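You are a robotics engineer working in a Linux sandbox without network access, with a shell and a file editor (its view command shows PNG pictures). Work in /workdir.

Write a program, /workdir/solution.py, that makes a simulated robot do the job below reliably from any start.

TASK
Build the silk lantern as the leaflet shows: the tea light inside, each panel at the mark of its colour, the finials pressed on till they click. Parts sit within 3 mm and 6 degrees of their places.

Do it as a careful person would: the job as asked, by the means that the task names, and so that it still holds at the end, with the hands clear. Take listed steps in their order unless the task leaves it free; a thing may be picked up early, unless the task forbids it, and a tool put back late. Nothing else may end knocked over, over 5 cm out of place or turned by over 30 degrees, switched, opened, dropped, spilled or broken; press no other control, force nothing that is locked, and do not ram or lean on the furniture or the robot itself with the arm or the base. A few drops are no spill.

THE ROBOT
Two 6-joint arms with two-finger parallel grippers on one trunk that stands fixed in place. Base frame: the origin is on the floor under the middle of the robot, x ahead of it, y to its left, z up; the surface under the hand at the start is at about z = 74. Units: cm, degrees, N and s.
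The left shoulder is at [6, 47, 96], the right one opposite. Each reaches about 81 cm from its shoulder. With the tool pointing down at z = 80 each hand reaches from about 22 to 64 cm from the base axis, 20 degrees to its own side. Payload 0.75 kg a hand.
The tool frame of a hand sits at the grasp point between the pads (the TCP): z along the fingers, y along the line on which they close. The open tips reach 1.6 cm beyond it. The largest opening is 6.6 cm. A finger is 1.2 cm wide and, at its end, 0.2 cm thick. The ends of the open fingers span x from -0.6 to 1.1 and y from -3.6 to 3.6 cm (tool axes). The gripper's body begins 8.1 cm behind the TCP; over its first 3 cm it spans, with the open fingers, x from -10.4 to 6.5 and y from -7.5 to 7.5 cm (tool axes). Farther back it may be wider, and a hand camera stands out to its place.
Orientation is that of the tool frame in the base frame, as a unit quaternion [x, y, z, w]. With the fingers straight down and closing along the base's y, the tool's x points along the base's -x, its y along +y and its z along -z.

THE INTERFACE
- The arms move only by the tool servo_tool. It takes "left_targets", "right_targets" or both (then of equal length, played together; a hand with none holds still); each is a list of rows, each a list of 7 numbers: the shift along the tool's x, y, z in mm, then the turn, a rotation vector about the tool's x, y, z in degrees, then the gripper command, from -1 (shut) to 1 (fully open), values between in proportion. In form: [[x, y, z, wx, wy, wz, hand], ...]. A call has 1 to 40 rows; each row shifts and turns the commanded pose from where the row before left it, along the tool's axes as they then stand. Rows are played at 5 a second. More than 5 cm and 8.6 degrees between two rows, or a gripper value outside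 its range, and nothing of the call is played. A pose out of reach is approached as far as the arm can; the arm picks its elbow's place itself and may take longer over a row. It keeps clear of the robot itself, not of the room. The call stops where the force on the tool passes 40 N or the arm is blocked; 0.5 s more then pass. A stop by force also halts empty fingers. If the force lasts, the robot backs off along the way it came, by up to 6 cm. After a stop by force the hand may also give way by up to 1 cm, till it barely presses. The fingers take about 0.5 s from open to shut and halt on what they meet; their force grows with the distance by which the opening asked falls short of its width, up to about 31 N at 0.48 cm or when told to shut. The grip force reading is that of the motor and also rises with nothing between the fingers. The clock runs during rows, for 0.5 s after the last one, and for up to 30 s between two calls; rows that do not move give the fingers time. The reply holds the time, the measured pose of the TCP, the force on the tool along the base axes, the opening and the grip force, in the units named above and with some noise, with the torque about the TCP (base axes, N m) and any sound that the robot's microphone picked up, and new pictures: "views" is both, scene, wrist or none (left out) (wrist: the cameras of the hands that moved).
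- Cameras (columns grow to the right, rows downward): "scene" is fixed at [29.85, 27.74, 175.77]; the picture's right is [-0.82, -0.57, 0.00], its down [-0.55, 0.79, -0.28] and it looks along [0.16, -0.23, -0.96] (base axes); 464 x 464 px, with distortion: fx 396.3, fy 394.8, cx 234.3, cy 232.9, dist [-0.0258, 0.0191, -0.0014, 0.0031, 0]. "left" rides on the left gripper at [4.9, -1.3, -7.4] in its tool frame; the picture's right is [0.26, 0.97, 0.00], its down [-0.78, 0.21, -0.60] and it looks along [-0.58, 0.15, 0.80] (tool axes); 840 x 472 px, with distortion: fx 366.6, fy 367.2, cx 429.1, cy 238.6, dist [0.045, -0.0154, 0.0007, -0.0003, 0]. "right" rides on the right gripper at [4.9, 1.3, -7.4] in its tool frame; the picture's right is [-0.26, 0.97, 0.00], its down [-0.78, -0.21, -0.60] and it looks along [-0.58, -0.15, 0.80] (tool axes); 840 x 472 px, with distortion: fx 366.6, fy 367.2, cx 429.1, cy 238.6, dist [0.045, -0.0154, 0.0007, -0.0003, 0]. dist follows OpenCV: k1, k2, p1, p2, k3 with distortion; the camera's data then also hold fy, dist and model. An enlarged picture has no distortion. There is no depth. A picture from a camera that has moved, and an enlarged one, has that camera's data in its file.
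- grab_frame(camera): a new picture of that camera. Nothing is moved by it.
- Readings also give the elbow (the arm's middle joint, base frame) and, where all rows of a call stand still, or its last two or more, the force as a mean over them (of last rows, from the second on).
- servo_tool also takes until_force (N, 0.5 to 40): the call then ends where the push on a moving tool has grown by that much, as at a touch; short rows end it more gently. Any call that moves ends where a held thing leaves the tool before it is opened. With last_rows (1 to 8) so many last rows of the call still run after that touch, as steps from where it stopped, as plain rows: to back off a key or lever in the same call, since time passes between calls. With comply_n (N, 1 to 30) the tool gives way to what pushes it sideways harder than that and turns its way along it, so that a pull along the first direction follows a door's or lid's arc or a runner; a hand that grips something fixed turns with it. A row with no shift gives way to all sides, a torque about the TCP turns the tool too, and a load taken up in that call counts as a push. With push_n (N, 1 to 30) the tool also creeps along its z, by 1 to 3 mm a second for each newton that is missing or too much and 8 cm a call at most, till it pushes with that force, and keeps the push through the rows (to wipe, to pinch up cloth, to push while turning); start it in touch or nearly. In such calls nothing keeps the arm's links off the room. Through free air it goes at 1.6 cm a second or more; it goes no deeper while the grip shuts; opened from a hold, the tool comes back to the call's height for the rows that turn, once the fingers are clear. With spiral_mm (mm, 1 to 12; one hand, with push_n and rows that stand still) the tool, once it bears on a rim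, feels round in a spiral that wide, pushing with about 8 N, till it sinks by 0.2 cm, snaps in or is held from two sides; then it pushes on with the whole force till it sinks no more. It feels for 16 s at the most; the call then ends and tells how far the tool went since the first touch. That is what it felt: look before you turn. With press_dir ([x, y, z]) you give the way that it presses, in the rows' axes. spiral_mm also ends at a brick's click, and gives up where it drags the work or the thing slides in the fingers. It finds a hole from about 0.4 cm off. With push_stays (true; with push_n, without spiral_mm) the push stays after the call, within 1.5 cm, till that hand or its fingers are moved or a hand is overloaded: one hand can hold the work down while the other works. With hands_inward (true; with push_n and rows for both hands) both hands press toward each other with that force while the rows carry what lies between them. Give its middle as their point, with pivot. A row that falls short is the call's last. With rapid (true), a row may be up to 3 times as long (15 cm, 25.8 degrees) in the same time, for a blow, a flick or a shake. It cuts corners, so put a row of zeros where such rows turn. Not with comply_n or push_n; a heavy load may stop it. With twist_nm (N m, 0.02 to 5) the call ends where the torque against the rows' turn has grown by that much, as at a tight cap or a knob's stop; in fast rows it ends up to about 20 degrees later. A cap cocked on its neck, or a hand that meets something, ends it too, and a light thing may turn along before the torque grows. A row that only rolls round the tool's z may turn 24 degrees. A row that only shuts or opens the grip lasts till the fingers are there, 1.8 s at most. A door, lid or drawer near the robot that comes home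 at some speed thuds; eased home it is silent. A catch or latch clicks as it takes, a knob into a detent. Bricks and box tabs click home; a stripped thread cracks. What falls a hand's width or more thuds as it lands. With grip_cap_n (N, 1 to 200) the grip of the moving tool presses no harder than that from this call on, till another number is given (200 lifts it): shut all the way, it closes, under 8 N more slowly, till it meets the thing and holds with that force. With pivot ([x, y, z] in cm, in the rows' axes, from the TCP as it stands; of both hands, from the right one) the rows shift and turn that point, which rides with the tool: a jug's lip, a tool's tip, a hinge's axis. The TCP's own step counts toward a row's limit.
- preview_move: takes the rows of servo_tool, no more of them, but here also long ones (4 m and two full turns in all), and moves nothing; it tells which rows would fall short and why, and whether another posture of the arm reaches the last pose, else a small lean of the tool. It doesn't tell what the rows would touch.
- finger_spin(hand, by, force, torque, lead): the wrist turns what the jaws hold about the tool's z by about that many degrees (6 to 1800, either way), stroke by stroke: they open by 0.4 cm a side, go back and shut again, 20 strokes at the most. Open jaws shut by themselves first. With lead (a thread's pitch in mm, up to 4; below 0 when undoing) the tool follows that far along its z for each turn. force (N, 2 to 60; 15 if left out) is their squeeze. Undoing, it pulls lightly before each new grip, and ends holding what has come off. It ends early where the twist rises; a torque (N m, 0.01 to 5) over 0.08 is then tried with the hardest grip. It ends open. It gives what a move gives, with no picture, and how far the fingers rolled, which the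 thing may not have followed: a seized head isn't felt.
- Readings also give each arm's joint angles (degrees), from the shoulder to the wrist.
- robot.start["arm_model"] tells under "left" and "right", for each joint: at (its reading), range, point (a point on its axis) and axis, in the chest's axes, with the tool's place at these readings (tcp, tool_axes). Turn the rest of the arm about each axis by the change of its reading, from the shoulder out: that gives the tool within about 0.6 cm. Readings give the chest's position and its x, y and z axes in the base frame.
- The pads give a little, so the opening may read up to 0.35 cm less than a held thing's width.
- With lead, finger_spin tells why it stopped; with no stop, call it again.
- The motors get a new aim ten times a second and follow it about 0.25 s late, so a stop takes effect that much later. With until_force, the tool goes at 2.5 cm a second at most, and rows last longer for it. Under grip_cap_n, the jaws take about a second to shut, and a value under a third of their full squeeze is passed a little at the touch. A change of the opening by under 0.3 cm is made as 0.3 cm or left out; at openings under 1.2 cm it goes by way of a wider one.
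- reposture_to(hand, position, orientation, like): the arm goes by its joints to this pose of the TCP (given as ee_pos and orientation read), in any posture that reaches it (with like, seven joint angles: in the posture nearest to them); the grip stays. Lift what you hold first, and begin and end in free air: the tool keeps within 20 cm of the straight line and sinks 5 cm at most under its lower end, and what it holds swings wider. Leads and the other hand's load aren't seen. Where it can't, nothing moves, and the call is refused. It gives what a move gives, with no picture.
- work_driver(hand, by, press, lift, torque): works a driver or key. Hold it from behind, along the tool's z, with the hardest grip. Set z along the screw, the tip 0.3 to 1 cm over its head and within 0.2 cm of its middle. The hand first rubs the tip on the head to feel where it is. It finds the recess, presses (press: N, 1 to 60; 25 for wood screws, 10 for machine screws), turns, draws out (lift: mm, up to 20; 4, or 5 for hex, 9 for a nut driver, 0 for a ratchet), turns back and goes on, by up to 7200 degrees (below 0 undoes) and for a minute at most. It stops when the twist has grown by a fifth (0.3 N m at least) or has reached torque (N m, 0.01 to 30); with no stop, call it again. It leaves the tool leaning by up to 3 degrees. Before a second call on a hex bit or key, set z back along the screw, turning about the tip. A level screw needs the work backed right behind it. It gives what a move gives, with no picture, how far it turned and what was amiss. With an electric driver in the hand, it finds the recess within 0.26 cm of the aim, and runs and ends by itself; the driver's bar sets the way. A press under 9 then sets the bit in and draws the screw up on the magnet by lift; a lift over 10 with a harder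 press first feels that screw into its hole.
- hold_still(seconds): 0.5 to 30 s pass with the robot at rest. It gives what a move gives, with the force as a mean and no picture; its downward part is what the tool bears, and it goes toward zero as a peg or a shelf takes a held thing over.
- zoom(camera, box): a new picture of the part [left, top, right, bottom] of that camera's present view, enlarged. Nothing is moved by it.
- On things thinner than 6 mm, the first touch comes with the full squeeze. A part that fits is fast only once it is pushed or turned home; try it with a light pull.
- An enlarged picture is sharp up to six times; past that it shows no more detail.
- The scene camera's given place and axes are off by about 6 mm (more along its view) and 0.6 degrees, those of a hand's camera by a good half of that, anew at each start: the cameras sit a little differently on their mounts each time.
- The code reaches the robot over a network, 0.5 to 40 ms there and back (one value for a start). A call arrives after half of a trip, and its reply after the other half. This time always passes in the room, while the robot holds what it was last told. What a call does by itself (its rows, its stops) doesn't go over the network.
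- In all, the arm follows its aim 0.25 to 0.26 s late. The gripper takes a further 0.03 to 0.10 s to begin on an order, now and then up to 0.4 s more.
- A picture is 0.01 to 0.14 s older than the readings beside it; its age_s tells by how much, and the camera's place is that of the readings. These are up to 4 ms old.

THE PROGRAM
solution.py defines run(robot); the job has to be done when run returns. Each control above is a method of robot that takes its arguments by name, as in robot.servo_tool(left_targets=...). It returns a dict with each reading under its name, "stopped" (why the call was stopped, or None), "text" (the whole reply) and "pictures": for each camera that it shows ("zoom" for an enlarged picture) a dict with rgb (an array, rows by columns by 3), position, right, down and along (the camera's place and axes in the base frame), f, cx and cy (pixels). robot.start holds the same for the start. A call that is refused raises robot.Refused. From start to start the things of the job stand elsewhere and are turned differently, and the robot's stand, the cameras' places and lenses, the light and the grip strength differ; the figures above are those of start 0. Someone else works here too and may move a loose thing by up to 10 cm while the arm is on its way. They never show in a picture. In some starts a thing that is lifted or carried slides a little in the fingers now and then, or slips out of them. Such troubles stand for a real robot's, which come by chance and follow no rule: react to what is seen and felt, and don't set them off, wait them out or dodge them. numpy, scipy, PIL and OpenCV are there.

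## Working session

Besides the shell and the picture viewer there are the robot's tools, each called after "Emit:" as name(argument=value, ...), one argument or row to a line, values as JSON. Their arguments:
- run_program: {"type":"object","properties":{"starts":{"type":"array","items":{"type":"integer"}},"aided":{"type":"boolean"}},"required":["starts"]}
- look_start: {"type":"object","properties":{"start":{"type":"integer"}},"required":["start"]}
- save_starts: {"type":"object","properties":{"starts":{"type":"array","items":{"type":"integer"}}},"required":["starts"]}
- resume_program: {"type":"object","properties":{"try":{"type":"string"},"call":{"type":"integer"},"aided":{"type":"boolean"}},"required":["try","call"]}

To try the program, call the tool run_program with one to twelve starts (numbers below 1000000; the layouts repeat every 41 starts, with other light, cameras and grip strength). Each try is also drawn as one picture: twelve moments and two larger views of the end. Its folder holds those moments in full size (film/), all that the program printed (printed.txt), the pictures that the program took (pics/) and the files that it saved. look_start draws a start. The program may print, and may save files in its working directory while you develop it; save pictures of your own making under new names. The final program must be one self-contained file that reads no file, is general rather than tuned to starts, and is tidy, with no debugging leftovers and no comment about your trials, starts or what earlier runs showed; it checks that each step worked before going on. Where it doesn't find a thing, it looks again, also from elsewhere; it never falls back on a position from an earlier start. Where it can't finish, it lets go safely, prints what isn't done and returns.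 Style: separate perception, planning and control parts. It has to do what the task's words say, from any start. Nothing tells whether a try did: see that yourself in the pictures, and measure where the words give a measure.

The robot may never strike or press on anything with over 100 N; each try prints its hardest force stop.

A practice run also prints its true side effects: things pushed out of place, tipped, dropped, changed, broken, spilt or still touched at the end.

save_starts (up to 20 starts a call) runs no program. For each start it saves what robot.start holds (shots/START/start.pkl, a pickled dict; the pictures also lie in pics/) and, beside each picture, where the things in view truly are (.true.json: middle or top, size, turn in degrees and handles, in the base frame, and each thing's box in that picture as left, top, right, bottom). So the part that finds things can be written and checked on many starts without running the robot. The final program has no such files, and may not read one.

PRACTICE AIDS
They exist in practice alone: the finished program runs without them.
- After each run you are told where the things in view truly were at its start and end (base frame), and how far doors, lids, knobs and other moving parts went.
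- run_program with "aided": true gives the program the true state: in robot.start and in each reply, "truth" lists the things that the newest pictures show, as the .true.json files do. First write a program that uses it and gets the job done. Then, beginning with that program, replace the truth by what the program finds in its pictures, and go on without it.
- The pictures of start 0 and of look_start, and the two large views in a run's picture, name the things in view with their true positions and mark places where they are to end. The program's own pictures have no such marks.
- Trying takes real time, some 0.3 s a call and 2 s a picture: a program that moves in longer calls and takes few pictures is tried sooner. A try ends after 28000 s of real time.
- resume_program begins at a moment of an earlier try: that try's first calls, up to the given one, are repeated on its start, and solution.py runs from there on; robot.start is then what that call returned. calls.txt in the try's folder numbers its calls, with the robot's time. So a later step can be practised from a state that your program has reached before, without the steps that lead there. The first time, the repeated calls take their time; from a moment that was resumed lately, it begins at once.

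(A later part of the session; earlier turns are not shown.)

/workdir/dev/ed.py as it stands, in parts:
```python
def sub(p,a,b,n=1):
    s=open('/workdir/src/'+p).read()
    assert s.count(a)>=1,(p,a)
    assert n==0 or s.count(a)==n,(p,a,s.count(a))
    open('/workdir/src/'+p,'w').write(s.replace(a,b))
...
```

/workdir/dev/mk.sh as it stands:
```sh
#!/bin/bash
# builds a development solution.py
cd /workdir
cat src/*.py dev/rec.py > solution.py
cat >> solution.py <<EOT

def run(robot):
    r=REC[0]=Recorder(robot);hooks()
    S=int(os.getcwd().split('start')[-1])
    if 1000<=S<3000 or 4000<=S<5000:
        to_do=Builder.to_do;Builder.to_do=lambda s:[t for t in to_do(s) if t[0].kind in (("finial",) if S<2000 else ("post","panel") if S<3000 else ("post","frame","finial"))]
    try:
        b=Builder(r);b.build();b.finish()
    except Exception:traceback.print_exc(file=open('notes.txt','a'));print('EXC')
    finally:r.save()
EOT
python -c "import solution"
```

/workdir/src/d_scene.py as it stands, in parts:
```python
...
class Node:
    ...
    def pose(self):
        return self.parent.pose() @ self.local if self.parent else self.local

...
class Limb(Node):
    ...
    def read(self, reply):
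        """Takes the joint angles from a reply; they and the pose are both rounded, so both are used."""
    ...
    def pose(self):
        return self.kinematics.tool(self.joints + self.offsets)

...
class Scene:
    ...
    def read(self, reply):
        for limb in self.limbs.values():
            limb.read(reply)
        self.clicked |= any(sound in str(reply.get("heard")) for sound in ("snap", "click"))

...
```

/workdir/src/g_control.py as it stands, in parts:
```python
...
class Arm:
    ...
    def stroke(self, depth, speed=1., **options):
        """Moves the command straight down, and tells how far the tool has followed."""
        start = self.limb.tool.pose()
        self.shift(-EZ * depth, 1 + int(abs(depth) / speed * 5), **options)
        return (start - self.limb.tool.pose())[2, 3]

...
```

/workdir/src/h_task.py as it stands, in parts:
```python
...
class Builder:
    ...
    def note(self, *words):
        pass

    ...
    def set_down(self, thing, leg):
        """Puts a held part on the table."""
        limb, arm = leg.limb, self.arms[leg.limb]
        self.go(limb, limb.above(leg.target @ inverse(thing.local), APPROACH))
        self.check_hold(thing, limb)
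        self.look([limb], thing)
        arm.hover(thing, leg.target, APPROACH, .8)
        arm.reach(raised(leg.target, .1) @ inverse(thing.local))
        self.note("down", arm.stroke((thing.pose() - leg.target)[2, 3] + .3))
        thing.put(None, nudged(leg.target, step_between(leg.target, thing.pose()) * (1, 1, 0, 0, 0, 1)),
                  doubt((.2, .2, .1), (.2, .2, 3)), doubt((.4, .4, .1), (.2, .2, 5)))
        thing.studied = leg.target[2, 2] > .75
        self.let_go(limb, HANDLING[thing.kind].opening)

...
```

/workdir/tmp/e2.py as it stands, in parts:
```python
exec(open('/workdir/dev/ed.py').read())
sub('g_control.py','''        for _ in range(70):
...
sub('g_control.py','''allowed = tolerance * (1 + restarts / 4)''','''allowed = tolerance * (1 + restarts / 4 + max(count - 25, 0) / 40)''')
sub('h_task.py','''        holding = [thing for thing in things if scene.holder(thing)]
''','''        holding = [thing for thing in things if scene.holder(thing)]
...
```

```bash
cd /workdir && rm -rf runs/030_*/raw_*.png runs/030_*/fit_*.jpg runs/030_*/pics runs/031_*/pics; python - <<'E'
exec(open('dev/ed.py').read())
sub('h_task.py','''        self.note("down", arm.stroke((thing.pose() - leg.target)[2, 3] + .3))
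''','''        arm.stroke((thing.pose() - leg.target)[2, 3] + .3)
''',1)
E
bash dev/mk.sh && sed -n 258,268p src/f_planning.py; df -h . | tail -1
```

```text
            handling, symmetries = HANDLING[thing.kind], thing.shape.symmetries
            grasps, handicaps = map(np.array, zip(*handling.grasps))
            holds = symmetries[::2 if thing.shape.round else 1, None] @ grasps
            picks = np.array([self.effort(limb, thing.pose() @ holds, handling.lift).min(axis=0) for limb in limbs])
            if thing.kind != "panel":
                picks = np.minimum(picks, picks.min(axis=1, keepdims=True) + self.RELAY)
            if thing.kind not in ("panel", "frame"):
                picks = np.minimum(picks, picks.min() + 1.5 * self.RELAY)
            goals, extras = bases @ seat, self.blocked_holds(thing, holds) + handicaps
            puts = np.array([np.min(self.effort(limb, goals[:, None, None] @ holds, self.headroom(thing)) + extras, axis=1)
                             for limb in limbs])
/dev/vda        252G   17G   65G  21% /
```

Emit:
run_program(
  starts=[6171,6172,6173,6175,6176,6178,6179,6181,6182,6185,6189,6190],
)

```text
start 6171: the program ran to its end; ended at 1621 s after 1090 calls; force stops 0; side effects: none; picture: runs/032_start6171/film.png
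truly, at the start (base frame, cm): lantern base middle [40.4, 4.5, 80.3], turned -176.0 degrees; grooved post middle [47.4, -9.9, 79.5], turned -87.0 degrees; grooved post middle [53.9, -9.6, 79.5], turned -87.0 degrees; grooved post middle [47.7, -15.9, 79.5], turned -87.0 degrees; grooved post middle [54.2, -15.6, 79.5], turned -87.0 degrees; battery tea light middle [34.7, 25.3, 76.7], turned 114.0 degrees; red silk panel middle [46.4, 31.7, 79.3], turned -88.0 degrees; blue silk panel middle [57.4, 32.0, 79.3], turned -88.0 degrees; black silk panel middle [51.9, 31.9, 79.3], turned -88.0 degrees; yellow silk panel middle [40.9, 31.5, 79.3], turned -88.0 degrees; lantern top frame middle [36.5, -18.0, 76.4], turned -87.0 degrees; gold finial middle [48.5, -21.6, 75.8], turned 93.0 degrees; gold finial middle [56.6, -22.0, 75.8], turned 6.0 degrees; gold finial middle [47.8, -27.2, 75.8], turned 13.0 degrees; gold finial middle [54.5, -26.3, 75.8], turned 93.0 degrees; panel board middle [46.5, 31.7, 75.3], turned -88.0 degrees
truly, at the end (base frame, cm): lantern base middle [33.3, 3.3, 80.3], turned 166.0 degrees; grooved post middle [29.7, 9.4, 80.1], turned -104.0 degrees; grooved post middle [39.3, 7.1, 80.1], turned -103.0 degrees; grooved post middle [37.0, -2.7, 80.1], turned -15.0 degrees; battery tea light middle [33.2, 3.3, 77.1], turned -100.0 degrees; red silk panel middle [34.5, 8.3, 80.3], turned -14.0 degrees; black silk panel middle [32.1, -1.5, 80.3], turned -13.0 degrees; yellow silk panel middle [38.2, 2.1, 80.3], turned 76.0 degrees; lantern top frame middle [33.3, 3.3, 85.3], turned 166.0 degrees; gold finial middle [29.6, 9.4, 86.8], turned 57.0 degrees; gold finial middle [27.3, -0.3, 86.8], turned 84.0 degrees; gold finial middle [39.3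, 7.0, 86.8], turned -13.0 degrees; gold finial middle [37.0, -2.7, 86.8], turned 144.0 degrees; panel board middle [46.4, 31.7, 75.3], turned -88.0 degrees; post board middle [43.3, -17.6, 75.2], turned -87.0 degrees
The lantern is built.
calls 1090 pictures 210 t 1621.5 real 2356 s, in calls 1743 s

start 6172: the program ran to its end; ended at 1726 s after 1107 calls; force stops 0; side effects: none; picture: runs/032_start6172/film.png
truly, at the start (base frame, cm): lantern base middle [44.1, 11.6, 80.3], turned 103.0 degrees; grooved post middle [48.8, -5.8, 79.5], turned -89.0 degrees; grooved post middle [55.3, -5.7, 79.5], turned -89.0 degrees; grooved post middle [48.9, -11.8, 79.5], turned -89.0 degrees; grooved post middle [55.4, -11.7, 79.5], turned -89.0 degrees; battery tea light middle [34.7, 27.3, 76.7], turned -136.0 degrees; red silk panel middle [46.7, 35.3, 79.3], turned -84.0 degrees; blue silk panel middle [57.6, 36.4, 79.3], turned -84.0 degrees; black silk panel middle [52.2, 35.8, 79.3], turned -84.0 degrees; yellow silk panel middle [41.2, 34.7, 79.3], turned -84.0 degrees; lantern top frame middle [37.6, -13.5, 76.4], turned -89.0 degrees; gold finial middle [49.5, -17.5, 75.8], turned 91.0 degrees; gold finial middle [55.3, -17.5, 75.8], turned 91.0 degrees; gold finial middle [47.1, -23.9, 75.8], turned 155.0 degrees; gold finial middle [52.4, -23.2, 75.8], turned 59.0 degrees; panel board middle [46.8, 35.3, 75.3], turned -84.0 degrees
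truly, at the end (base frame, cm): lantern base middle [32.6, 6.4, 80.3], turned 96.0 degrees; grooved post middle [38.1, 1.9, 80.1], turned 6.0 degrees; grooved post middle [28.1, 0.9, 80.1], turned 6.0 degrees; grooved post middle [37.0, 11.9, 80.1], turned 7.0 degrees; grooved post middle [27.0, 10.8, 80.1], turned 7.0 degrees; battery tea light middle [32.6, 6.4, 77.1], turned 4.0 degrees; red silk panel middle [37.5, 6.9, 80.3], turned 95.0 degrees; blue silk panel middle [32.1, 11.3, 80.3], turned 6.0 degrees; yellow silk panel middle [33.1, 1.4, 80.3], turned -174.0 degrees; lantern top frame middle [32.6, 6.3, 85.3], turned 6.0 degrees; gold finial middle [27.1, 10.8, 86.8], turned 177.0 degrees; gold finial middle [28.2, 0.9, 86.8], turned 137.0 degrees; gold finial middle [37.0, 11.9, 86.8], turned 133.0 degrees; gold finial middle [38.1, 1.9, 86.8], turned 74.0 degrees; panel board middle [46.0, 35.3, 75.3], turned -84.0 degrees; post board middle [44.4, -13.4, 75.2], turned -89.0 degrees
The lantern is built.
calls 1107 pictures 228 t 1726.1 real 2479 s, in calls 1814 s

start 6173: the program ran to its end; ended at 1592 s after 985 calls; force stops 0; side effects: none; picture: runs/032_start6173/film.png
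truly, at the start (base frame, cm): lantern base middle [42.9, 5.6, 80.3], turned -20.0 degrees; grooved post middle [54.6, -14.0, 79.5], turned -97.0 degrees; grooved post middle [61.0, -14.8, 79.5], turned -97.0 degrees; grooved post middle [53.8, -19.9, 79.5], turned -97.0 degrees; grooved post middle [60.3, -20.7, 79.5], turned -97.0 degrees; battery tea light middle [38.6, 30.7, 76.7], turned -1.0 degrees; red silk panel middle [50.9, 26.9, 79.3], turned -95.0 degrees; blue silk panel middle [61.9, 26.0, 79.3], turned -95.0 degrees; black silk panel middle [56.4, 26.5, 79.3], turned -95.0 degrees; yellow silk panel middle [45.4, 27.4, 79.3], turned -95.0 degrees; lantern top frame middle [42.4, -20.0, 76.4], turned -97.0 degrees; gold finial middle [53.6, -25.6, 75.8], turned 83.0 degrees; gold finial middle [59.4, -26.4, 75.8], turned 83.0 degrees; gold finial middle [51.1, -31.8, 75.8], turned 49.0 degrees; gold finial middle [58.7, -31.3, 75.8], turned 83.0 degrees; panel board middle [51.0, 26.9, 75.3], turned -95.0 degrees
truly, at the end (base frame, cm): lantern base middle [38.1, 0.3, 80.3], turned -2.0 degrees; grooved post middle [33.2, 5.6, 80.1], turned -2.0 degrees; grooved post middle [32.9, -4.4, 80.2], turned -2.0 degrees; grooved post middle [43.2, 5.1, 80.2], turned -92.0 degrees; grooved post middle [42.8, -4.9, 80.1], turned -2.0 degrees; battery tea light middle [38.1, 0.3, 77.1], turned 107.0 degrees; red silk panel middle [37.9, -4.6, 80.3], turned -2.0 degrees; blue silk panel middle [43.1, 0.1, 80.3], turned -92.0 degrees; black silk panel middle [38.2, 5.4, 80.3], turned -2.0 degrees; lantern top frame middle [38.0, 0.4, 85.3], turned 178.0 degrees; gold finial middle [33.2, 5.5, 86.8], turned 84.0 degrees; gold finial middle [32.9, -4.5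, 86.8], turned 155.0 degrees; gold finial middle [43.2, 5.1, 86.8], turned 17.0 degrees; gold finial middle [42.9, -4.9, 86.8], turned 126.0 degrees; panel board middle [50.1, 27.0, 75.3], turned -95.0 degrees; post board middle [49.2, -20.8, 75.2], turned -97.0 degrees
The lantern is built.
calls 985 pictures 223 t 1591.8 real 2361 s, in calls 1710 s

start 6175: the program ran to its end; ended at 1736 s after 1074 calls; force stops 0; side effects: none; picture: runs/032_start6175/film.png
truly, at the start (base frame, cm): lantern base middle [48.4, 12.1, 80.3], turned 97.0 degrees; grooved post middle [46.6, -4.4, 79.5], turned -96.0 degrees; grooved post middle [53.0, -5.2, 79.5], turned -96.0 degrees; grooved post middle [45.9, -10.4, 79.5], turned -96.0 degrees; grooved post middle [52.4, -11.1, 79.5], turned -96.0 degrees; battery tea light middle [28.4, 33.6, 76.7], turned -125.0 degrees; red silk panel middle [40.9, 31.8, 79.3], turned -88.0 degrees; blue silk panel middle [51.9, 32.2, 79.3], turned -88.0 degrees; black silk panel middle [46.4, 32.0, 79.3], turned -88.0 degrees; yellow silk panel middle [35.4, 31.7, 79.3], turned -88.0 degrees; lantern top frame middle [34.5, -10.6, 76.4], turned -96.0 degrees; gold finial middle [45.8, -16.1, 75.8], turned 84.0 degrees; gold finial middle [51.5, -16.8, 75.8], turned 84.0 degrees; gold finial middle [45.2, -21.1, 75.8], turned 84.0 degrees; gold finial middle [50.6, -19.9, 75.8], turned -174.0 degrees; post board middle [41.3, -11.4, 75.2], turned -96.0 degrees
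truly, at the end (base frame, cm): lantern base middle [28.0, 10.4, 80.3], turned 83.0 degrees; grooved post middle [33.6, 14.7, 80.1], turned -97.0 degrees; grooved post middle [22.4, 6.0, 80.1], turned 173.0 degrees; grooved post middle [23.7, 16.0, 80.1], turned -7.0 degrees; grooved post middle [32.4, 4.8, 80.2], turned -97.0 degrees; battery tea light middle [28.1, 10.4, 77.1], turned 39.0 degrees; blue silk panel middle [28.6, 15.3, 80.3], turned -7.0 degrees; black silk panel middle [23.1, 11.0, 80.3], turned 83.0 degrees; yellow silk panel middle [27.4, 5.4, 80.3], turned -7.0 degrees; lantern top frame middle [28.0, 10.4, 85.3], turned -7.0 degrees; gold finial middle [23.7, 16.0, 86.8], turned -168.0 degrees; gold finial middle [22.5, 6.0, 86.8], turned 150.0 degrees; gold finial middle [33.6, 14.7, 86.8], turned 51.0 degrees; gold finial middle [32.4, 4.8, 86.8], turned -136.0 degrees; panel board middle [41.1, 31.8, 75.3], turned -88.0 degrees; post board middle [41.2, -11.4, 75.2], turned -96.0 degrees
Trouble: the base is not where it was
The lantern is built.
calls 1074 pictures 237 t 1736.1 real 2461 s, in calls 1821 s

start 6176: the program ran to its end; ended at 1412 s after 857 calls; force stops 0; side effects: none; picture: runs/032_start6176/film.png
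truly, at the start (base frame, cm): lantern base middle [38.3, 1.7, 80.3], turned 103.0 degrees; grooved post middle [45.4, -18.2, 79.5], turned -95.0 degrees; grooved post middle [51.9, -18.8, 79.5], turned -95.0 degrees; grooved post middle [44.8, -24.2, 79.5], turned -95.0 degrees; grooved post middle [51.3, -24.8, 79.5], turned -95.0 degrees; battery tea light middle [29.3, 15.9, 76.7], turned 26.0 degrees; red silk panel middle [39.8, 21.1, 79.3], turned -86.0 degrees; blue silk panel middle [50.8, 21.9, 79.3], turned -86.0 degrees; black silk panel middle [45.3, 21.5, 79.3], turned -86.0 degrees; yellow silk panel middle [34.3, 20.7, 79.3], turned -86.0 degrees; lantern top frame middle [33.5, -24.6, 76.4], turned -95.0 degrees; gold finial middle [42.4, -31.1, 75.8], turned 108.0 degrees; gold finial middle [50.6, -30.4, 75.8], turned 85.0 degrees; gold finial middle [46.2, -35.5, 75.8], turned 125.0 degrees; gold finial middle [51.1, -34.2, 75.8], turned 158.0 degrees; panel board middle [39.9, 21.1, 75.3], turned -86.0 degrees
truly, at the end (base frame, cm): lantern base middle [29.8, 3.1, 80.3], turned 105.0 degrees; grooved post middle [33.3, 9.2, 80.1], turned 15.0 degrees; grooved post middle [26.2, -3.1, 80.1], turned -164.0 degrees; grooved post middle [23.6, 6.6, 80.1], turned -164.0 degrees; grooved post middle [35.9, -0.5, 80.1], turned -165.0 degrees; battery tea light middle [29.8, 3.0, 77.1], turned 117.0 degrees; red silk panel middle [34.7, 4.3, 80.3], turned -75.0 degrees; blue silk panel middle [28.4, 7.9, 80.3], turned -165.0 degrees; black silk panel middle [24.9, 1.8, 80.3], turned -76.0 degrees; yellow silk panel middle [31.1, -1.8, 80.3], turned 15.0 degrees; lantern top frame middle [29.8, 3.1, 85.3], turned -165.0 degrees; gold finial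 middle [33.3, 9.2, 86.8], turned -102.0 degrees; gold finial middle [23.6, 6.6, 86.8], turned -140.0 degrees; gold finial middle [35.9, -0.5, 86.8], turned -127.0 degrees; gold finial middle [26.2, -3.1, 86.8], turned -29.0 degrees; post board middle [40.2, -25.2, 75.2], turned -95.0 degrees
The lantern is built.
calls 857 pictures 211 t 1412.2 real 2212 s, in calls 1640 s

start 6178: the program ran to its end; ended at 1742 s after 1108 calls; force stops 0; side effects: none; picture: runs/032_start6178/film.png
truly, at the start (base frame, cm): lantern base middle [41.3, 1.6, 80.3], turned 132.0 degrees; grooved post middle [46.0, -16.9, 79.5], turned -89.0 degrees; grooved post middle [52.5, -16.8, 79.5], turned -89.0 degrees; grooved post middle [46.2, -22.9, 79.5], turned -89.0 degrees; grooved post middle [52.7, -22.7, 79.5], turned -89.0 degrees; battery tea light middle [27.9, 23.6, 76.7], turned -123.0 degrees; red silk panel middle [41.0, 22.4, 79.3], turned -89.0 degrees; blue silk panel middle [52.0, 22.7, 79.3], turned -89.0 degrees; black silk panel middle [46.5, 22.6, 79.3], turned -89.0 degrees; yellow silk panel middle [35.5, 22.3, 79.3], turned -89.0 degrees; lantern top frame middle [34.9, -24.7, 76.4], turned -89.0 degrees; gold finial middle [46.8, -28.6, 75.8], turned 91.0 degrees; gold finial middle [51.2, -28.1, 75.8], turned -32.0 degrees; gold finial middle [47.1, -37.8, 75.0], turned -135.0 degrees; gold finial middle [52.7, -33.5, 75.8], turned 91.0 degrees; panel board middle [41.1, 22.4, 75.3], turned -89.0 degrees
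truly, at the end (base frame, cm): lantern base middle [28.3, 0.0, 80.3], turned 171.0 degrees; grooved post middle [34.0, 4.2, 80.1], turned -98.0 degrees; grooved post middle [22.6, -4.2, 80.1], turned 171.0 degrees; grooved post middle [32.6, -5.6, 80.1], turned 171.0 degrees; battery tea light middle [28.4, 0.0, 77.1], turned -140.0 degrees; red silk panel middle [29.1, 4.9, 80.3], turned -9.0 degrees; black silk panel middle [27.6, -4.9, 80.3], turned -8.0 degrees; yellow silk panel middle [33.3, -0.7, 80.3], turned -98.0 degrees; lantern top frame middle [28.3, 0.0, 85.3], turned 172.0 degrees; gold finial middle [34.0, 4.2, 86.8], turned -129.0 degrees; gold finial middle [32.5, -5.7, 86.8], turned 14.0 degrees; gold finial middle [22.7, -4.2, 86.8], turned 56.0 degrees; gold finial middle [24.1, 5.7, 86.8], turned -180.0 degrees; post board middle [41.7, -24.5, 75.2], turned -89.0 degrees; panel board middle [41.0, 22.4, 75.3], turned -89.0 degrees
The lantern is built.
calls 1108 pictures 233 t 1741.7 real 2531 s, in calls 1857 s

start 6179: the program ran to its end; ended at 1390 s after 779 calls; force stops 0; side effects: none; picture: runs/032_start6179/film.png
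truly, at the start (base frame, cm): lantern base middle [47.0, 9.4, 80.3], turned -119.0 degrees; grooved post middle [44.5, -8.0, 79.5], turned -90.0 degrees; grooved post middle [51.0, -8.0, 79.5], turned -90.0 degrees; grooved post middle [44.5, -14.0, 79.5], turned -90.0 degrees; grooved post middle [51.0, -14.0, 79.5], turned -90.0 degrees; battery tea light middle [27.8, 39.5, 76.4], turned 167.0 degrees; red silk panel middle [41.2, 30.9, 79.3], turned -89.0 degrees; blue silk panel middle [52.2, 31.0, 79.3], turned -89.0 degrees; black silk panel middle [46.7, 31.0, 79.3], turned -89.0 degrees; yellow silk panel middle [35.7, 30.8, 79.3], turned -89.0 degrees; lantern top frame middle [33.2, -15.5, 76.4], turned -90.0 degrees; gold finial middle [42.7, -18.3, 75.8], turned -79.0 degrees; gold finial middle [47.7, -21.2, 75.8], turned 140.0 degrees; gold finial middle [39.7, -28.9, 74.9], turned 21.0 degrees; gold finial middle [48.4, -24.8, 75.8], turned -91.0 degrees; post board middle [40.0, -15.5, 75.2], turned -90.0 degrees
truly, at the end (base frame, cm): lantern base middle [29.2, 4.4, 80.3], turned 172.0 degrees; grooved post middle [25.0, 10.0, 80.1], turned -97.0 degrees; grooved post middle [23.6, 0.1, 80.1], turned -98.0 degrees; grooved post middle [34.8, 8.6, 80.1], turned -98.0 degrees; grooved post middle [33.4, -1.2, 80.1], turned -9.0 degrees; battery tea light middle [29.2, 4.4, 77.1], turned 160.0 degrees; red silk panel middle [29.9, 9.3, 80.3], turned 172.0 degrees; blue silk panel middle [24.3, 5.1, 80.3], turned -98.0 degrees; black silk panel middle [28.5, -0.5, 80.3], turned 172.0 degrees; yellow silk panel middle [34.1, 3.7, 80.3], turned 82.0 degrees; lantern top frame middle [37.9, 7.7, 80.3], turned -7.0 degrees; gold finial middle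 [42.7, -18.4, 75.8], turned -79.0 degrees; gold finial middle [47.7, -21.2, 75.8], turned 140.0 degrees; gold finial middle [39.7, -28.9, 74.9], turned 21.0 degrees; gold finial middle [48.4, -24.8, 75.8], turned -91.0 degrees; panel board middle [41.3, 30.9, 75.3], turned -89.0 degrees
Trouble: the arm met something on its way
Trouble: the top frame has slipped out of the fingers
Trouble: the arm met something on its way
Trouble: the top frame has slipped out of the fingers
Trouble: no clear way
Trouble: the arm met something on its way
Trouble: the top frame has slipped out of the fingers
Trouble: the frame is not to be found
Trouble: the frame is not to be found
Not done: top frame (not in place), finial (not in place), finial (not in place), finial (not in place), finial (not in place)
calls 779 pictures 178 t 1389.7 real 1911 s, in calls 1231 s

start 6181: the program ran to its end; ended at 1671 s after 1012 calls; force stops 0; side effects: none; picture: runs/032_start6181/film.png
truly, at the start (base frame, cm): lantern base middle [47.5, 11.3, 80.3], turned 92.0 degrees; grooved post middle [47.2, -2.8, 79.5], turned -92.0 degrees; grooved post middle [53.7, -3.0, 79.5], turned -92.0 degrees; grooved post middle [47.0, -8.8, 79.5], turned -92.0 degrees; grooved post middle [53.5, -9.0, 79.5], turned -92.0 degrees; battery tea light middle [33.5, 31.9, 76.7], turned -20.0 degrees; red silk panel middle [46.8, 32.8, 79.3], turned -79.0 degrees; blue silk panel middle [57.6, 34.9, 79.3], turned -79.0 degrees; black silk panel middle [52.2, 33.9, 79.3], turned -79.0 degrees; yellow silk panel middle [41.4, 31.8, 79.3], turned -79.0 degrees; lantern top frame middle [35.6, -9.9, 76.4], turned -92.0 degrees; gold finial middle [47.3, -14.5, 75.8], turned 88.0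 degrees; gold finial middle [53.1, -14.7, 75.8], turned 88.0 degrees; gold finial middle [47.7, -26.8, 75.0], turned -21.0 degrees; gold finial middle [54.8, -26.9, 75.0], turned 50.0 degrees; post board middle [42.4, -10.1, 75.2], turned -92.0 degrees
truly, at the end (base frame, cm): lantern base middle [35.0, 11.7, 80.3], turned 66.0 degrees; grooved post middle [41.6, 14.3, 80.2], turned -114.0 degrees; grooved post middle [37.5, 5.2, 80.1], turned -24.0 degrees; grooved post middle [28.4, 9.3, 80.2], turned 66.0 degrees; grooved post middle [32.5, 18.3, 80.1], turned 65.0 degrees; battery tea light middle [35.1, 11.8, 77.1], turned 122.0 degrees; red silk panel middle [39.6, 9.7, 80.3], turned 66.0 degrees; blue silk panel middle [37.0, 16.3, 80.3], turned -24.0 degrees; black silk panel middle [30.5, 13.8, 80.3], turned -114.0 degrees; yellow silk panel middle [33.0, 7.2, 80.3], turned 156.0 degrees; lantern top frame middle [35.0, 11.8, 85.3], turned -24.0 degrees; gold finial middle [32.5, 18.3, 86.8], turned -170.0 degrees; gold finial middle [28.4, 9.2, 86.8], turned 102.0 degrees; gold finial middle [41.6, 14.3, 86.8], turned 83.0 degrees; gold finial middle [37.6, 5.1, 86.8], turned 46.0 degrees; panel board middle [46.7, 32.8, 75.3], turned -79.0 degrees
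Trouble: the arm met something on its way
Trouble: the post has slipped out of the fingers
The lantern is built.
calls 1012 pictures 224 t 1671.0 real 2402 s, in calls 1762 s

start 6182: the program ran to its end; ended at 1497 s after 921 calls; force stops 0; side effects: none; picture: runs/032_start6182/film.png
truly, at the start (base frame, cm): lantern base middle [37.9, 9.9, 80.3], turned 83.0 degrees; grooved post middle [47.7, -8.5, 79.5], turned -86.0 degrees; grooved post middle [54.2, -8.1, 79.5], turned -86.0 degrees; grooved post middle [48.1, -14.5, 79.5], turned -86.0 degrees; grooved post middle [54.6, -14.0, 79.5], turned -86.0 degrees; battery tea light middle [34.1, 25.2, 76.7], turned 5.0 degrees; red silk panel middle [46.0, 29.7, 79.3], turned -83.0 degrees; blue silk panel middle [57.0, 31.0, 79.3], turned -83.0 degrees; black silk panel middle [51.5, 30.3, 79.3], turned -83.0 degrees; yellow silk panel middle [40.6, 29.0, 79.3], turned -83.0 degrees; lantern top frame middle [37.0, -16.8, 76.4], turned -86.0 degrees; gold finial middle [49.0, -20.2, 75.8], turned 94.0 degrees; gold finial middle [54.8, -19.7, 75.8], turned 94.0 degrees; gold finial middle [49.4, -25.1, 75.8], turned 94.0 degrees; post board middle [43.8, -16.3, 75.2], turned -86.0 degrees; panel board middle [46.2, 29.7, 75.3], turned -83.0 degrees
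truly, at the end (base frame, cm): lantern base middle [32.3, 4.4, 80.3], turned 93.0 degrees; grooved post middle [37.6, -0.2, 80.1], turned 4.0 degrees; grooved post middle [37.0, 9.7, 80.1], turned -85.0 degrees; grooved post middle [27.1, 9.2, 80.1], turned 4.0 degrees; battery tea light middle [32.3, 4.5, 77.1], turned 157.0 degrees; red silk panel middle [37.3, 4.8, 80.3], turned 93.0 degrees; blue silk panel middle [32.1, 9.5, 80.3], turned 3.0 degrees; black silk panel middle [27.3, 4.2, 80.3], turned -87.0 degrees; yellow silk panel middle [32.6, -0.5, 80.3], turned -176.0 degrees; lantern top frame middle [32.4, 4.5, 85.3], turned 94.0 degrees; gold finial middle [37.0, 9.7, 86.8], turned -148.0 degrees; gold finial middle [27.0, 9.1, 86.8], turned 153.0 degrees; gold finial middle [37.6, -0.2, 86.8], turned 90.0 degrees; gold finial middle [27.7, -0.9, 86.8], turned 180.0 degrees; panel board middle [46.3, 29.7, 75.3], turned -83.0 degrees; post board middle [43.8, -16.3, 75.2], turned -86.0 degrees
Trouble: the finial is not where it was
The lantern is built.
calls 921 pictures 216 t 1496.7 real 2299 s, in calls 1693 s

start 6185: the program ran to its end; ended at 1514 s after 945 calls; force stops 0; side effects: none; picture: runs/032_start6185/film.png
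truly, at the start (base frame, cm): lantern base middle [43.6, -1.8, 80.3], turned -168.0 degrees; grooved post middle [46.4, -21.8, 79.5], turned -96.0 degrees; grooved post middle [52.8, -22.4, 79.5], turned -96.0 degrees; grooved post middle [45.8, -27.7, 79.5], turned -96.0 degrees; grooved post middle [52.2, -28.4, 79.5], turned -96.0 degrees; battery tea light middle [29.2, 24.0, 76.7], turned -120.0 degrees; red silk panel middle [40.6, 19.5, 79.3], turned -86.0 degrees; blue silk panel middle [51.6, 20.3, 79.3], turned -86.0 degrees; black silk panel middle [46.1, 19.9, 79.3], turned -86.0 degrees; yellow silk panel middle [35.1, 19.1, 79.3], turned -86.0 degrees; lantern top frame middle [34.4, -28.1, 76.4], turned -96.0 degrees; gold finial middle [43.6, -34.4, 75.8], turned -28.0 degrees; gold finial middle [51.5, -34.0, 75.8], turned 84.0 degrees; gold finial middle [48.7, -43.3, 75.0], turned -155.0 degrees; gold finial middle [53.5, -38.8, 75.8], turned 170.0 degrees; post board middle [41.1, -28.8, 75.2], turned -96.0 degrees
truly, at the end (base frame, cm): lantern base middle [30.1, 0.0, 80.3], turned 169.0 degrees; grooved post middle [26.1, 5.9, 80.1], turned -101.0 degrees; grooved post middle [24.3, -4.0, 80.1], turned 169.0 degrees; grooved post middle [35.9, 4.0, 80.1], turned 168.0 degrees; grooved post middle [34.1, -5.8, 80.1], turned 169.0 degrees; battery tea light middle [30.1, -0.1, 77.1], turned 15.0 degrees; red silk panel middle [31.0, 5.0, 80.3], turned -10.0 degrees; blue silk panel middle [25.1, 0.9, 80.3], turned -101.0 degrees; black silk panel middle [29.2, -4.9, 80.3], turned 170.0 degrees; yellow silk panel middle [35.0, -0.9, 80.3], turned -100.0 degrees; lantern top frame middle [30.1, 0.0, 85.3], turned 169.0 degrees; gold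 finial middle [35.9, 4.0, 86.8], turned -99.0 degrees; gold finial middle [26.1, 5.8, 86.8], turned -170.0 degrees; gold finial middle [24.3, -4.0, 86.8], turned 82.0 degrees; gold finial middle [34.1, -5.8, 86.8], turned -139.0 degrees; post board middle [41.1, -28.8, 75.2], turned -96.0 degrees
Trouble: the base is not where it was
The lantern is built.
calls 945 pictures 215 t 1513.5 real 2250 s, in calls 1617 s

start 6189: the program ran to its end; ended at 1868 s after 1157 calls; force stops 0; side effects: none; picture: runs/032_start6189/film.png
truly, at the start (base frame, cm): lantern base middle [57.3, 10.7, 80.3], turned 84.0 degrees; grooved post middle [52.9, -8.5, 79.5], turned -96.0 degrees; grooved post middle [59.3, -9.1, 79.5], turned -96.0 degrees; grooved post middle [52.3, -14.5, 79.5], turned -96.0 degrees; grooved post middle [58.7, -15.1, 79.5], turned -96.0 degrees; battery tea light middle [36.8, 34.2, 76.7], turned 85.0 degrees; red silk panel middle [50.8, 29.8, 79.3], turned -85.0 degrees; blue silk panel middle [61.8, 30.6, 79.3], turned -85.0 degrees; black silk panel middle [56.3, 30.2, 79.3], turned -85.0 degrees; yellow silk panel middle [45.4, 29.3, 79.3], turned -85.0 degrees; lantern top frame middle [40.9, -14.9, 76.4], turned -96.0 degrees; gold finial middle [52.2, -20.2, 75.8], turned 84.0 degrees; gold finial middle [59.5, -21.3, 75.8], turned 102.0 degrees; gold finial middle [50.8, -26.9, 75.8], turned 174.0 degrees; gold finial middle [65.3, -26.0, 75.0], turned 30.0 degrees; panel board middle [51.0, 29.8, 75.3], turned -85.0 degrees
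truly, at the end (base frame, cm): lantern base middle [37.9, 6.2, 80.3], turned -6.0 degrees; grooved post middle [33.4, 11.7, 80.1], turned -97.0 degrees; grooved post middle [32.3, 1.7, 80.1], turned -7.0 degrees; grooved post middle [43.4, 10.6, 80.1], turned -94.0 degrees; grooved post middle [42.3, 0.6, 80.1], turned -6.0 degrees; battery tea light middle [38.0, 6.2, 77.1], turned -169.0 degrees; red silk panel middle [37.3, 1.2, 80.3], turned -6.0 degrees; blue silk panel middle [42.9, 5.7, 80.3], turned -97.0 degrees; black silk panel middle [38.4, 11.1, 80.3], turned -7.0 degrees; yellow silk panel middle [32.9, 6.8, 80.3], turned 83.0 degrees; lantern top frame middle [37.9, 6.1, 85.3], turned -6.0 degrees; gold finial middle [33.5, 11.7, 86.8], turned 85.0 degrees; gold finial middle [42.3, 0.6, 86.8], turned 127.0 degrees; gold finial middle [43.4, 10.6, 86.8], turned -88.0 degrees; gold finial middle [32.4, 1.7, 86.8], turned 56.0 degrees; panel board middle [50.9, 29.8, 75.3], turned -85.0 degrees
Trouble: the arm met something on its way
The lantern is built.
calls 1157 pictures 242 t 1868.0 real 2713 s, in calls 2063 s

start 6190: the program ran to its end; ended at 1318 s after 757 calls; force stops 0; side effects: none; picture: runs/032_start6190/film.png
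truly, at the start (base frame, cm): lantern base middle [55.5, -3.2, 80.3], turned -1.0 degrees; grooved post middle [52.2, -17.3, 79.5], turned -92.0 degrees; grooved post middle [58.7, -17.6, 79.5], turned -92.0 degrees; grooved post middle [52.0, -23.3, 79.5], turned -92.0 degrees; grooved post middle [58.5, -23.6, 79.5], turned -92.0 degrees; battery tea light middle [35.8, 17.9, 76.4], turned -3.0 degrees; red silk panel middle [50.8, 20.0, 79.3], turned -76.0 degrees; blue silk panel middle [61.5, 22.6, 79.3], turned -76.0 degrees; black silk panel middle [56.1, 21.3, 79.3], turned -76.0 degrees; yellow silk panel middle [45.5, 18.7, 79.3], turned -76.0 degrees; lantern top frame middle [40.6, -24.3, 76.4], turned -92.0 degrees; gold finial middle [52.1, -26.9, 75.8], turned -116.0 degrees; gold finial middle [59.3, -32.0, 75.8], turned -79.0 degrees; gold finial middle [54.1, -35.9, 75.8], turned -108.0 degrees; gold finial middle [60.5, -36.0, 75.8], turned -155.0 degrees; post board middle [47.4, -24.6, 75.2], turned -92.0 degrees
truly, at the end (base frame, cm): lantern base middle [37.1, -3.4, 80.3], turned 5.0 degrees; grooved post middle [42.5, -8.0, 80.1], turned -173.0 degrees; grooved post middle [32.5, -8.8, 80.1], turned 4.0 degrees; grooved post middle [41.6, 2.0, 80.1], turned -175.0 degrees; grooved post middle [31.6, 1.1, 80.1], turned -85.0 degrees; battery tea light middle [37.0, -3.4, 77.1], turned -100.0 degrees; red silk panel middle [37.5, -8.5, 80.3], turned 5.0 degrees; blue silk panel middle [42.1, -3.0, 80.3], turned -85.0 degrees; black silk panel middle [36.6, 1.5, 80.3], turned 5.0 degrees; yellow silk panel middle [32.1, -3.9, 80.3], turned -85.0 degrees; lantern top frame middle [37.1, -30.6, 75.9], turned 165.0 degrees; gold finial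 middle [52.1, -26.9, 75.8], turned -116.0 degrees; gold finial middle [59.2, -32.0, 75.8], turned -79.0 degrees; gold finial middle [54.1, -35.9, 75.8], turned -108.0 degrees; gold finial middle [60.4, -36.0, 75.8], turned -155.0 degrees; post board middle [47.4, -24.6, 75.2], turned -93.0 degrees
Trouble: no way to bring a red panel to its place
Trouble: the arm met something on its way
Trouble: the top frame has slipped out of the fingers
Trouble: the arm met something on its way
Trouble: the top frame has slipped out of the fingers
Trouble: the arm met something on its way
Trouble: the top frame has slipped out of the fingers
Trouble: the arm met something on its way
Trouble: the top frame has slipped out of the fingers
Trouble: the arm met something on its way
Not done: top frame (not in place), finial (not in place), finial (not in place), finial (not in place), finial (not in place)
calls 757 pictures 161 t 1317.5 real 1784 s, in calls 1182 s
```

```bash
cd /workdir/runs/032_start6179 && n=$(grep -n "PLAN top frame" notes.txt | head -1 | cut -d: -f1); sed -n "$n,\$p" notes.txt | grep -v "  fit" | cut -c1-230 | head -70
```

```text
607 t946.7 PLAN top frame [ 33.25 -15.41  76.49] right tilt -0.0 [0.3 5.1 1.8] 0 0.02
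610 t961.1 drift [ 0.01 -0.03  0.01] [-0.1  0.   0.1]
612 t963.8 drift [ 0.01 -0.03  0.01] [-0.1  0.1  0.1]
613 t965.4 reach [-3.3 -2.1 -7.5] [1.7 2.4 3.2]
614 t966.3 reach [-1.4  0.1 -3.3] [2.2 1.7 1.6]
615 t967.2 reach [-0.8  0.7 -1.7] [2.5 1.4 3.1]
616 t968.1 reach [0.5 0.3 0.1] [1. 0. 2.]
617 t969.3 gap 2.9
617 t969.3 held [ 0.1  0.8 -0.5  0.  -0.1 -0.1]
618 t970.8 watch [34.86 13.76 90.51] [-0.54 -0.82 -0.19]
621 t983.4 STOPPED stopped in row 6 (right hand): the held thing left the tool; the commanded pose is now the measured one
622 t984.2 TROUBLE the arm met something on its way
622 t984.2 CHECKPOINT 
622 t984.2 TROUBLE the top frame has slipped out of the fingers
622 t984.2 CHECKPOINT 
628 t994.7 search 0 [] []
628 t994.7 PLAN top frame [ 29.09 -15.47  75.83] right tilt -0.0 [ 0.3 -5.1  1.8] 0 0.17
631 t1006.6 drift [ 0.03 -0.03  0.03] [-0.  -0.  -0.1]
633 t1009.3 drift [ 0.02 -0.02  0.02] [ 0.   0.1 -0.1]
634 t1010.8 reach [-1.9 -1.2 -8. ] [0.1 1.8 2.3]
635 t1011.7 reach [-0.8 -0.2 -3. ] [0.7 1.8 3.1]
636 t1012.7 reach [-0.9  0.4 -0.9] [1.1 2.2 2.3]
637 t1013.6 reach [-0.7  0.6 -0.2] [0.5 0.8 2. ]
638 t1014.7 gap 2.9
638 t1014.7 held [-0.7  0.7 -0.1 -0.1 -0.1 -0.1]
639 t1016.3 watch [20.2  12.49 97.19] [ 0.55 -0.52 -0.65]
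642 t1030.7 STOPPED stopped in row 18 (right hand): the held thing left the tool; the commanded pose is now the measured one
643 t1031.4 TROUBLE the arm met something on its way
643 t1031.4 CHECKPOINT 
643 t1031.4 TROUBLE the top frame has slipped out of the fingers
643 t1031.4 CHECKPOINT 
657 t1068.8 search 0 [] []
657 t1068.8 PLAN top frame [ 27.24 -10.71  75.91] right tilt -0.0 [0.3 5.1 1.8] 0 0.54
660 t1078.7 drift [ 0.04  0.05 -0.01] [-0.2 -0.1  0. ]
662 t1081.3 drift [ 0.05  0.05 -0.03] [-0.1 -0.   0.1]
663 t1082.9 reach [-1.1 -1.  -8.2] [0.8 2.2 2.8]
664 t1083.8 reach [-1.  -0.6 -3.4] [0.7 2.8 2.6]
665 t1084.7 reach [-0.   1.2 -1.3] [1.4 2.5 2.6]
666 t1085.7 reach [-0.2  1.1 -0.1] [0.9 1.6 2.7]
667 t1086.8 gap 2.9
667 t1086.8 held [ 0.8 -0.3 -0.3  0.2  0.  -0.5]
668 t1088.3 watch [41.29 12.53 95.76] [-0.72 -0.56 -0.41]
670 t1094.3 LAG [-0.1  -0.3   1.69 -0.05 -0.02  0.99] [ 0.  0.  0.  0. -0.  0.] [-12.1   5.4  -0.1]
670 t1094.3 TROUBLE no clear way
670 t1094.3 CHECKPOINT 
670 t1094.3 PLAN top frame [ 27.54 -10.47  78.05] right tilt -0.04 [0.38 5.1  1.77] 0 2.01
670 t1094.3 watch [28.32 16.72 98.55] [ 0.02 -0.81 -0.58]
673 t1115.4 STOPPED stopped in row 40 (right hand): the held thing left the tool; the commanded pose is now the measured one
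674 t1116.1 TROUBLE the arm met something on its way
674 t1116.1 CHECKPOINT 
674 t1116.1 TROUBLE the top frame has slipped out of the fingers
674 t1116.1 CHECKPOINT 
688 t1153.3 search 0 ['top frame'] []
701 t1181.5 search 1 ['top frame'] [[70. -7. 76.] [70.  7. 76.]]
713 t1206.1 search 2 ['top frame'] [[71. -2. 76.] [70.  7. 76.]]
725 t1237.0 search 3 ['top frame'] [[72.  5. 76.] [69.  4. 76.]]
725 t1237.0 TROUBLE the frame is not to be found
725 t1237.0 CHECKPOINT 
740 t1281.9 search 0 ['top frame'] [[72.  5. 76.] [68.  7. 76.]]
753 t1314.8 search 1 ['top frame'] [[70.  6. 76.] [71.  5. 76.]]
765 t1341.6 search 2 ['top frame'] [[71.  7. 76.] [69.  7. 76.]]
767 t1352.8 LAG [-0.28 -0.68  1.92 -0.09 -1.06 -0.36] [-0.  0.  0. -0.  0.  0.] [-10.7   9.5  -2.8]
777 t1373.0 search 3 ['top frame'] [[70.  7. 76.] [71.  7. 76.]]
777 t1373.0 TROUBLE the frame is not to be found
777 t1373.0 CHECKPOINT 
778 t1381.5 LAG [ 1.25  0.47  0.1  -0.08  0.62  1.3 ] [ 0.  0. -0.  0.  0. -0.] [ 5.4 -1.2  2. ]
```

```bash
cd /workdir/runs/032_start6190 && n=$(grep -n "PLAN top frame" notes.txt | head -1 | cut -d: -f1); sed -n "$n,\$p" notes.txt | grep -v "  fit" | cut -c1-230 | head -70; cd ..; grep -B3 -A3 "met something" 032_start6181/notes.txt 032_start6189/notes.txt | cut -c1-230
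```

```text
641 t1041.9 PLAN top frame [ 39.95 -24.25  76.45] right tilt -0.0 [0.3 5.1 1.8] 0 0.02
645 t1059.3 drift [ 0.04  0.03 -0.02] [-0. -0. -0.]
647 t1061.9 drift [ 0.05  0.03 -0.02] [-0. -0. -0.]
648 t1063.5 reach [-2.2 -1.4 -7.1] [1.2 0.6 2.5]
649 t1064.4 reach [-1.2 -0.5 -3. ] [0.3 1.  2. ]
650 t1065.3 reach [-0.3  0.1 -1.2] [1.9 0.1 3.2]
651 t1066.3 reach [-0.2  0.3 -0.5] [1.5 0.7 2.9]
652 t1067.4 gap 2.89
652 t1067.4 held [0.2 0.4 0.3 0.  0.1 0.1]
653 t1069.0 watch [40.37  7.04 90.19] [-0.39 -0.91 -0.16]
656 t1083.0 STOPPED stopped in row 27 (right hand): the held thing left the tool; the commanded pose is now the measured one
657 t1083.7 TROUBLE the arm met something on its way
657 t1083.7 CHECKPOINT 
657 t1083.7 TROUBLE the top frame has slipped out of the fingers
657 t1083.7 CHECKPOINT 
671 t1122.0 search 0 [] []
671 t1122.0 PLAN top frame [ 49.16 -15.25  75.96] right tilt -0.0 [ 0.3 -5.1  1.8] 0 0.09
674 t1131.8 drift [0.02 0.02 0.02] [ 0.2  0.1 -0. ]
676 t1134.4 drift [0.02 0.02 0.02] [ 0.2  0.2 -0. ]
677 t1135.8 reach [-1.3 -1.7 -7.6] [1.  2.8 2. ]
678 t1136.8 reach [ 0.  -0.1 -2.4] [2.3 1.7 2.1]
679 t1137.7 reach [-0.1  0.2 -0.3] [1.  1.7 1.8]
680 t1138.8 gap 2.89
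680 t1138.8 held [ 0.2 -0.2  0.1 -0.1 -0.1 -0.1]
681 t1140.4 watch [27.01  4.59 97.17] [ 0.58 -0.49 -0.65]
683 t1147.1 STOPPED stopped in row 17 (right hand): the held thing left the tool; the commanded pose is now the measured one
683 t1147.1 TEXT heard: thud
684 t1147.9 TROUBLE the arm met something on its way
684 t1147.9 CHECKPOINT 
684 t1147.9 TROUBLE the top frame has slipped out of the fingers
684 t1147.9 CHECKPOINT 
696 t1173.8 search 0 [] []
696 t1173.8 PLAN top frame [ 41.4  -31.66  75.77] right tilt -0.0 [0.3 5.1 1.8] 0 0.1
699 t1184.3 drift [0.05 0.04 0.03] [-0.3 -0.1  0.1]
701 t1187.0 drift [0.06 0.02 0.02] [-0.1  0.   0. ]
702 t1188.5 reach [-1.3 -1.  -7. ] [-1.3 -0.1  1.9]
703 t1189.4 reach [-1.9 -0.4 -4.5] [1.5 1.3 3.2]
704 t1190.4 reach [-1.1  0.4 -2.4] [1.6 1.5 2.1]
705 t1191.3 reach [-0.6  0.6 -0.7] [2.9 0.7 2. ]
706 t1192.5 gap 2.89
706 t1192.5 held [ 0.5 -0.5  0.2  0.5  0.2  0.3]
707 t1194.0 watch [32.15 11.59 92.59] [ 0.36 -0.91 -0.19]
710 t1209.0 STOPPED stopped in row 24 (right hand): the held thing left the tool; the commanded pose is now the measured one
710 t1209.0 TEXT heard: thud
711 t1209.7 TROUBLE the arm met something on its way
711 t1209.7 CHECKPOINT 
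711 t1209.7 TROUBLE the top frame has slipped out of the fingers
711 t1209.7 CHECKPOINT 
717 t1222.8 search 0 [] []
717 t1222.8 PLAN top frame [ 40.14 -27.96  76.31] right tilt -0.0 [ 0.3 -5.1  1.8] 0 0.17
721 t1238.5 drift [0.04 0.03 0.05] [-0.3 -0.2 -0. ]
723 t1241.1 drift [0.05 0.02 0.05] [-0.3 -0.2 -0. ]
724 t1242.5 reach [-0.9 -1.3 -6.8] [2.9 0.6 2.9]
725 t1243.4 reach [ 0.1 -0.7 -4. ] [1.6 0.8 3.8]
726 t1244.3 reach [ 0.2 -0.8 -1.1] [2.1 1.7 2.9]
727 t1245.3 reach [ 1.  -0.5 -0.3] [1.1 1.5 2.3]
728 t1247.0 gap 2.89
728 t1247.0 held [-0.5 -1.3 -0.3  0.1 -0.2 -0.2]
729 t1248.5 watch [43.    5.92 98.6 ] [-0.43 -0.69 -0.58]
732 t1258.8 STOPPED stopped in row 8 (right hand): the held thing left the tool; the commanded pose is now the measured one
732 t1258.8 TEXT heard: thud
733 t1259.5 TROUBLE the arm met something on its way
733 t1259.5 CHECKPOINT 
733 t1259.5 TROUBLE the top frame has slipped out of the fingers
733 t1259.5 CHECKPOINT 
739 t1271.1 search 0 [] []
739 t1271.1 PLAN top frame [ 37.29 -26.31  76.36] right tilt -0.0 [0.3 5.1 1.8] 0 0.6
743 t1288.2 drift [0.01 0.01 0.02] [-0.1 -0.2  0.1]
745 t1290.9 drift [0.01 0.01 0.03] [-0.1 -0.3  0.1]
746 t1292.3 reach [-3.3 -2.2 -8. ] [1.5 1.2 2.5]
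032_start6181/notes.txt-159 t331.7 gap 2.13
032_start6181/notes.txt-159 t331.7 held [-0.5 -1.1  0.1  0.6 -0.   0.3]
032_start6181/notes.txt-162 t340.8 STOPPED stopped in row 5 (right hand): the held thing left the tool; the commanded pose is now the measured one
032_start6181/notes.txt:163 t341.5 TROUBLE the arm met something on its way
032_start6181/notes.txt-163 t341.5 CHECKPOINT 
032_start6181/notes.txt-163 t341.5 TROUBLE the post has slipped out of the fingers
032_start6181/notes.txt-163 t341.5 CHECKPOINT 
--
032_start6189/notes.txt-831 t1394.8 held [-0.3 -0.5  0.3  0.5  0.3 -0.5]
032_start6189/notes.txt-832 t1396.3 watch [47.77 18.61 95.03] [-0.35 -0.75 -0.56]
032_start6189/notes.txt-835 t1407.1 LAG [ 0.25 -2.09  3.86  0.26 -1.96 -0.17] [ 0.  0.  0. -0.  0.  0.] [ -9.  -13.6  -1.4]
032_start6189/notes.txt:836 t1407.9 TROUBLE the arm met something on its way
032_start6189/notes.txt-836 t1407.9 CHECKPOINT 
032_start6189/notes.txt-836 t1407.9 PLAN finial [44.35 11.01 89.56] right tilt -32.28 [-0.38  0.    2.  ] 0 4.35
032_start6189/notes.txt-836 t1407.9 watch [45.4  21.29 90.72] [-0.13 -0.98 -0.16]
```

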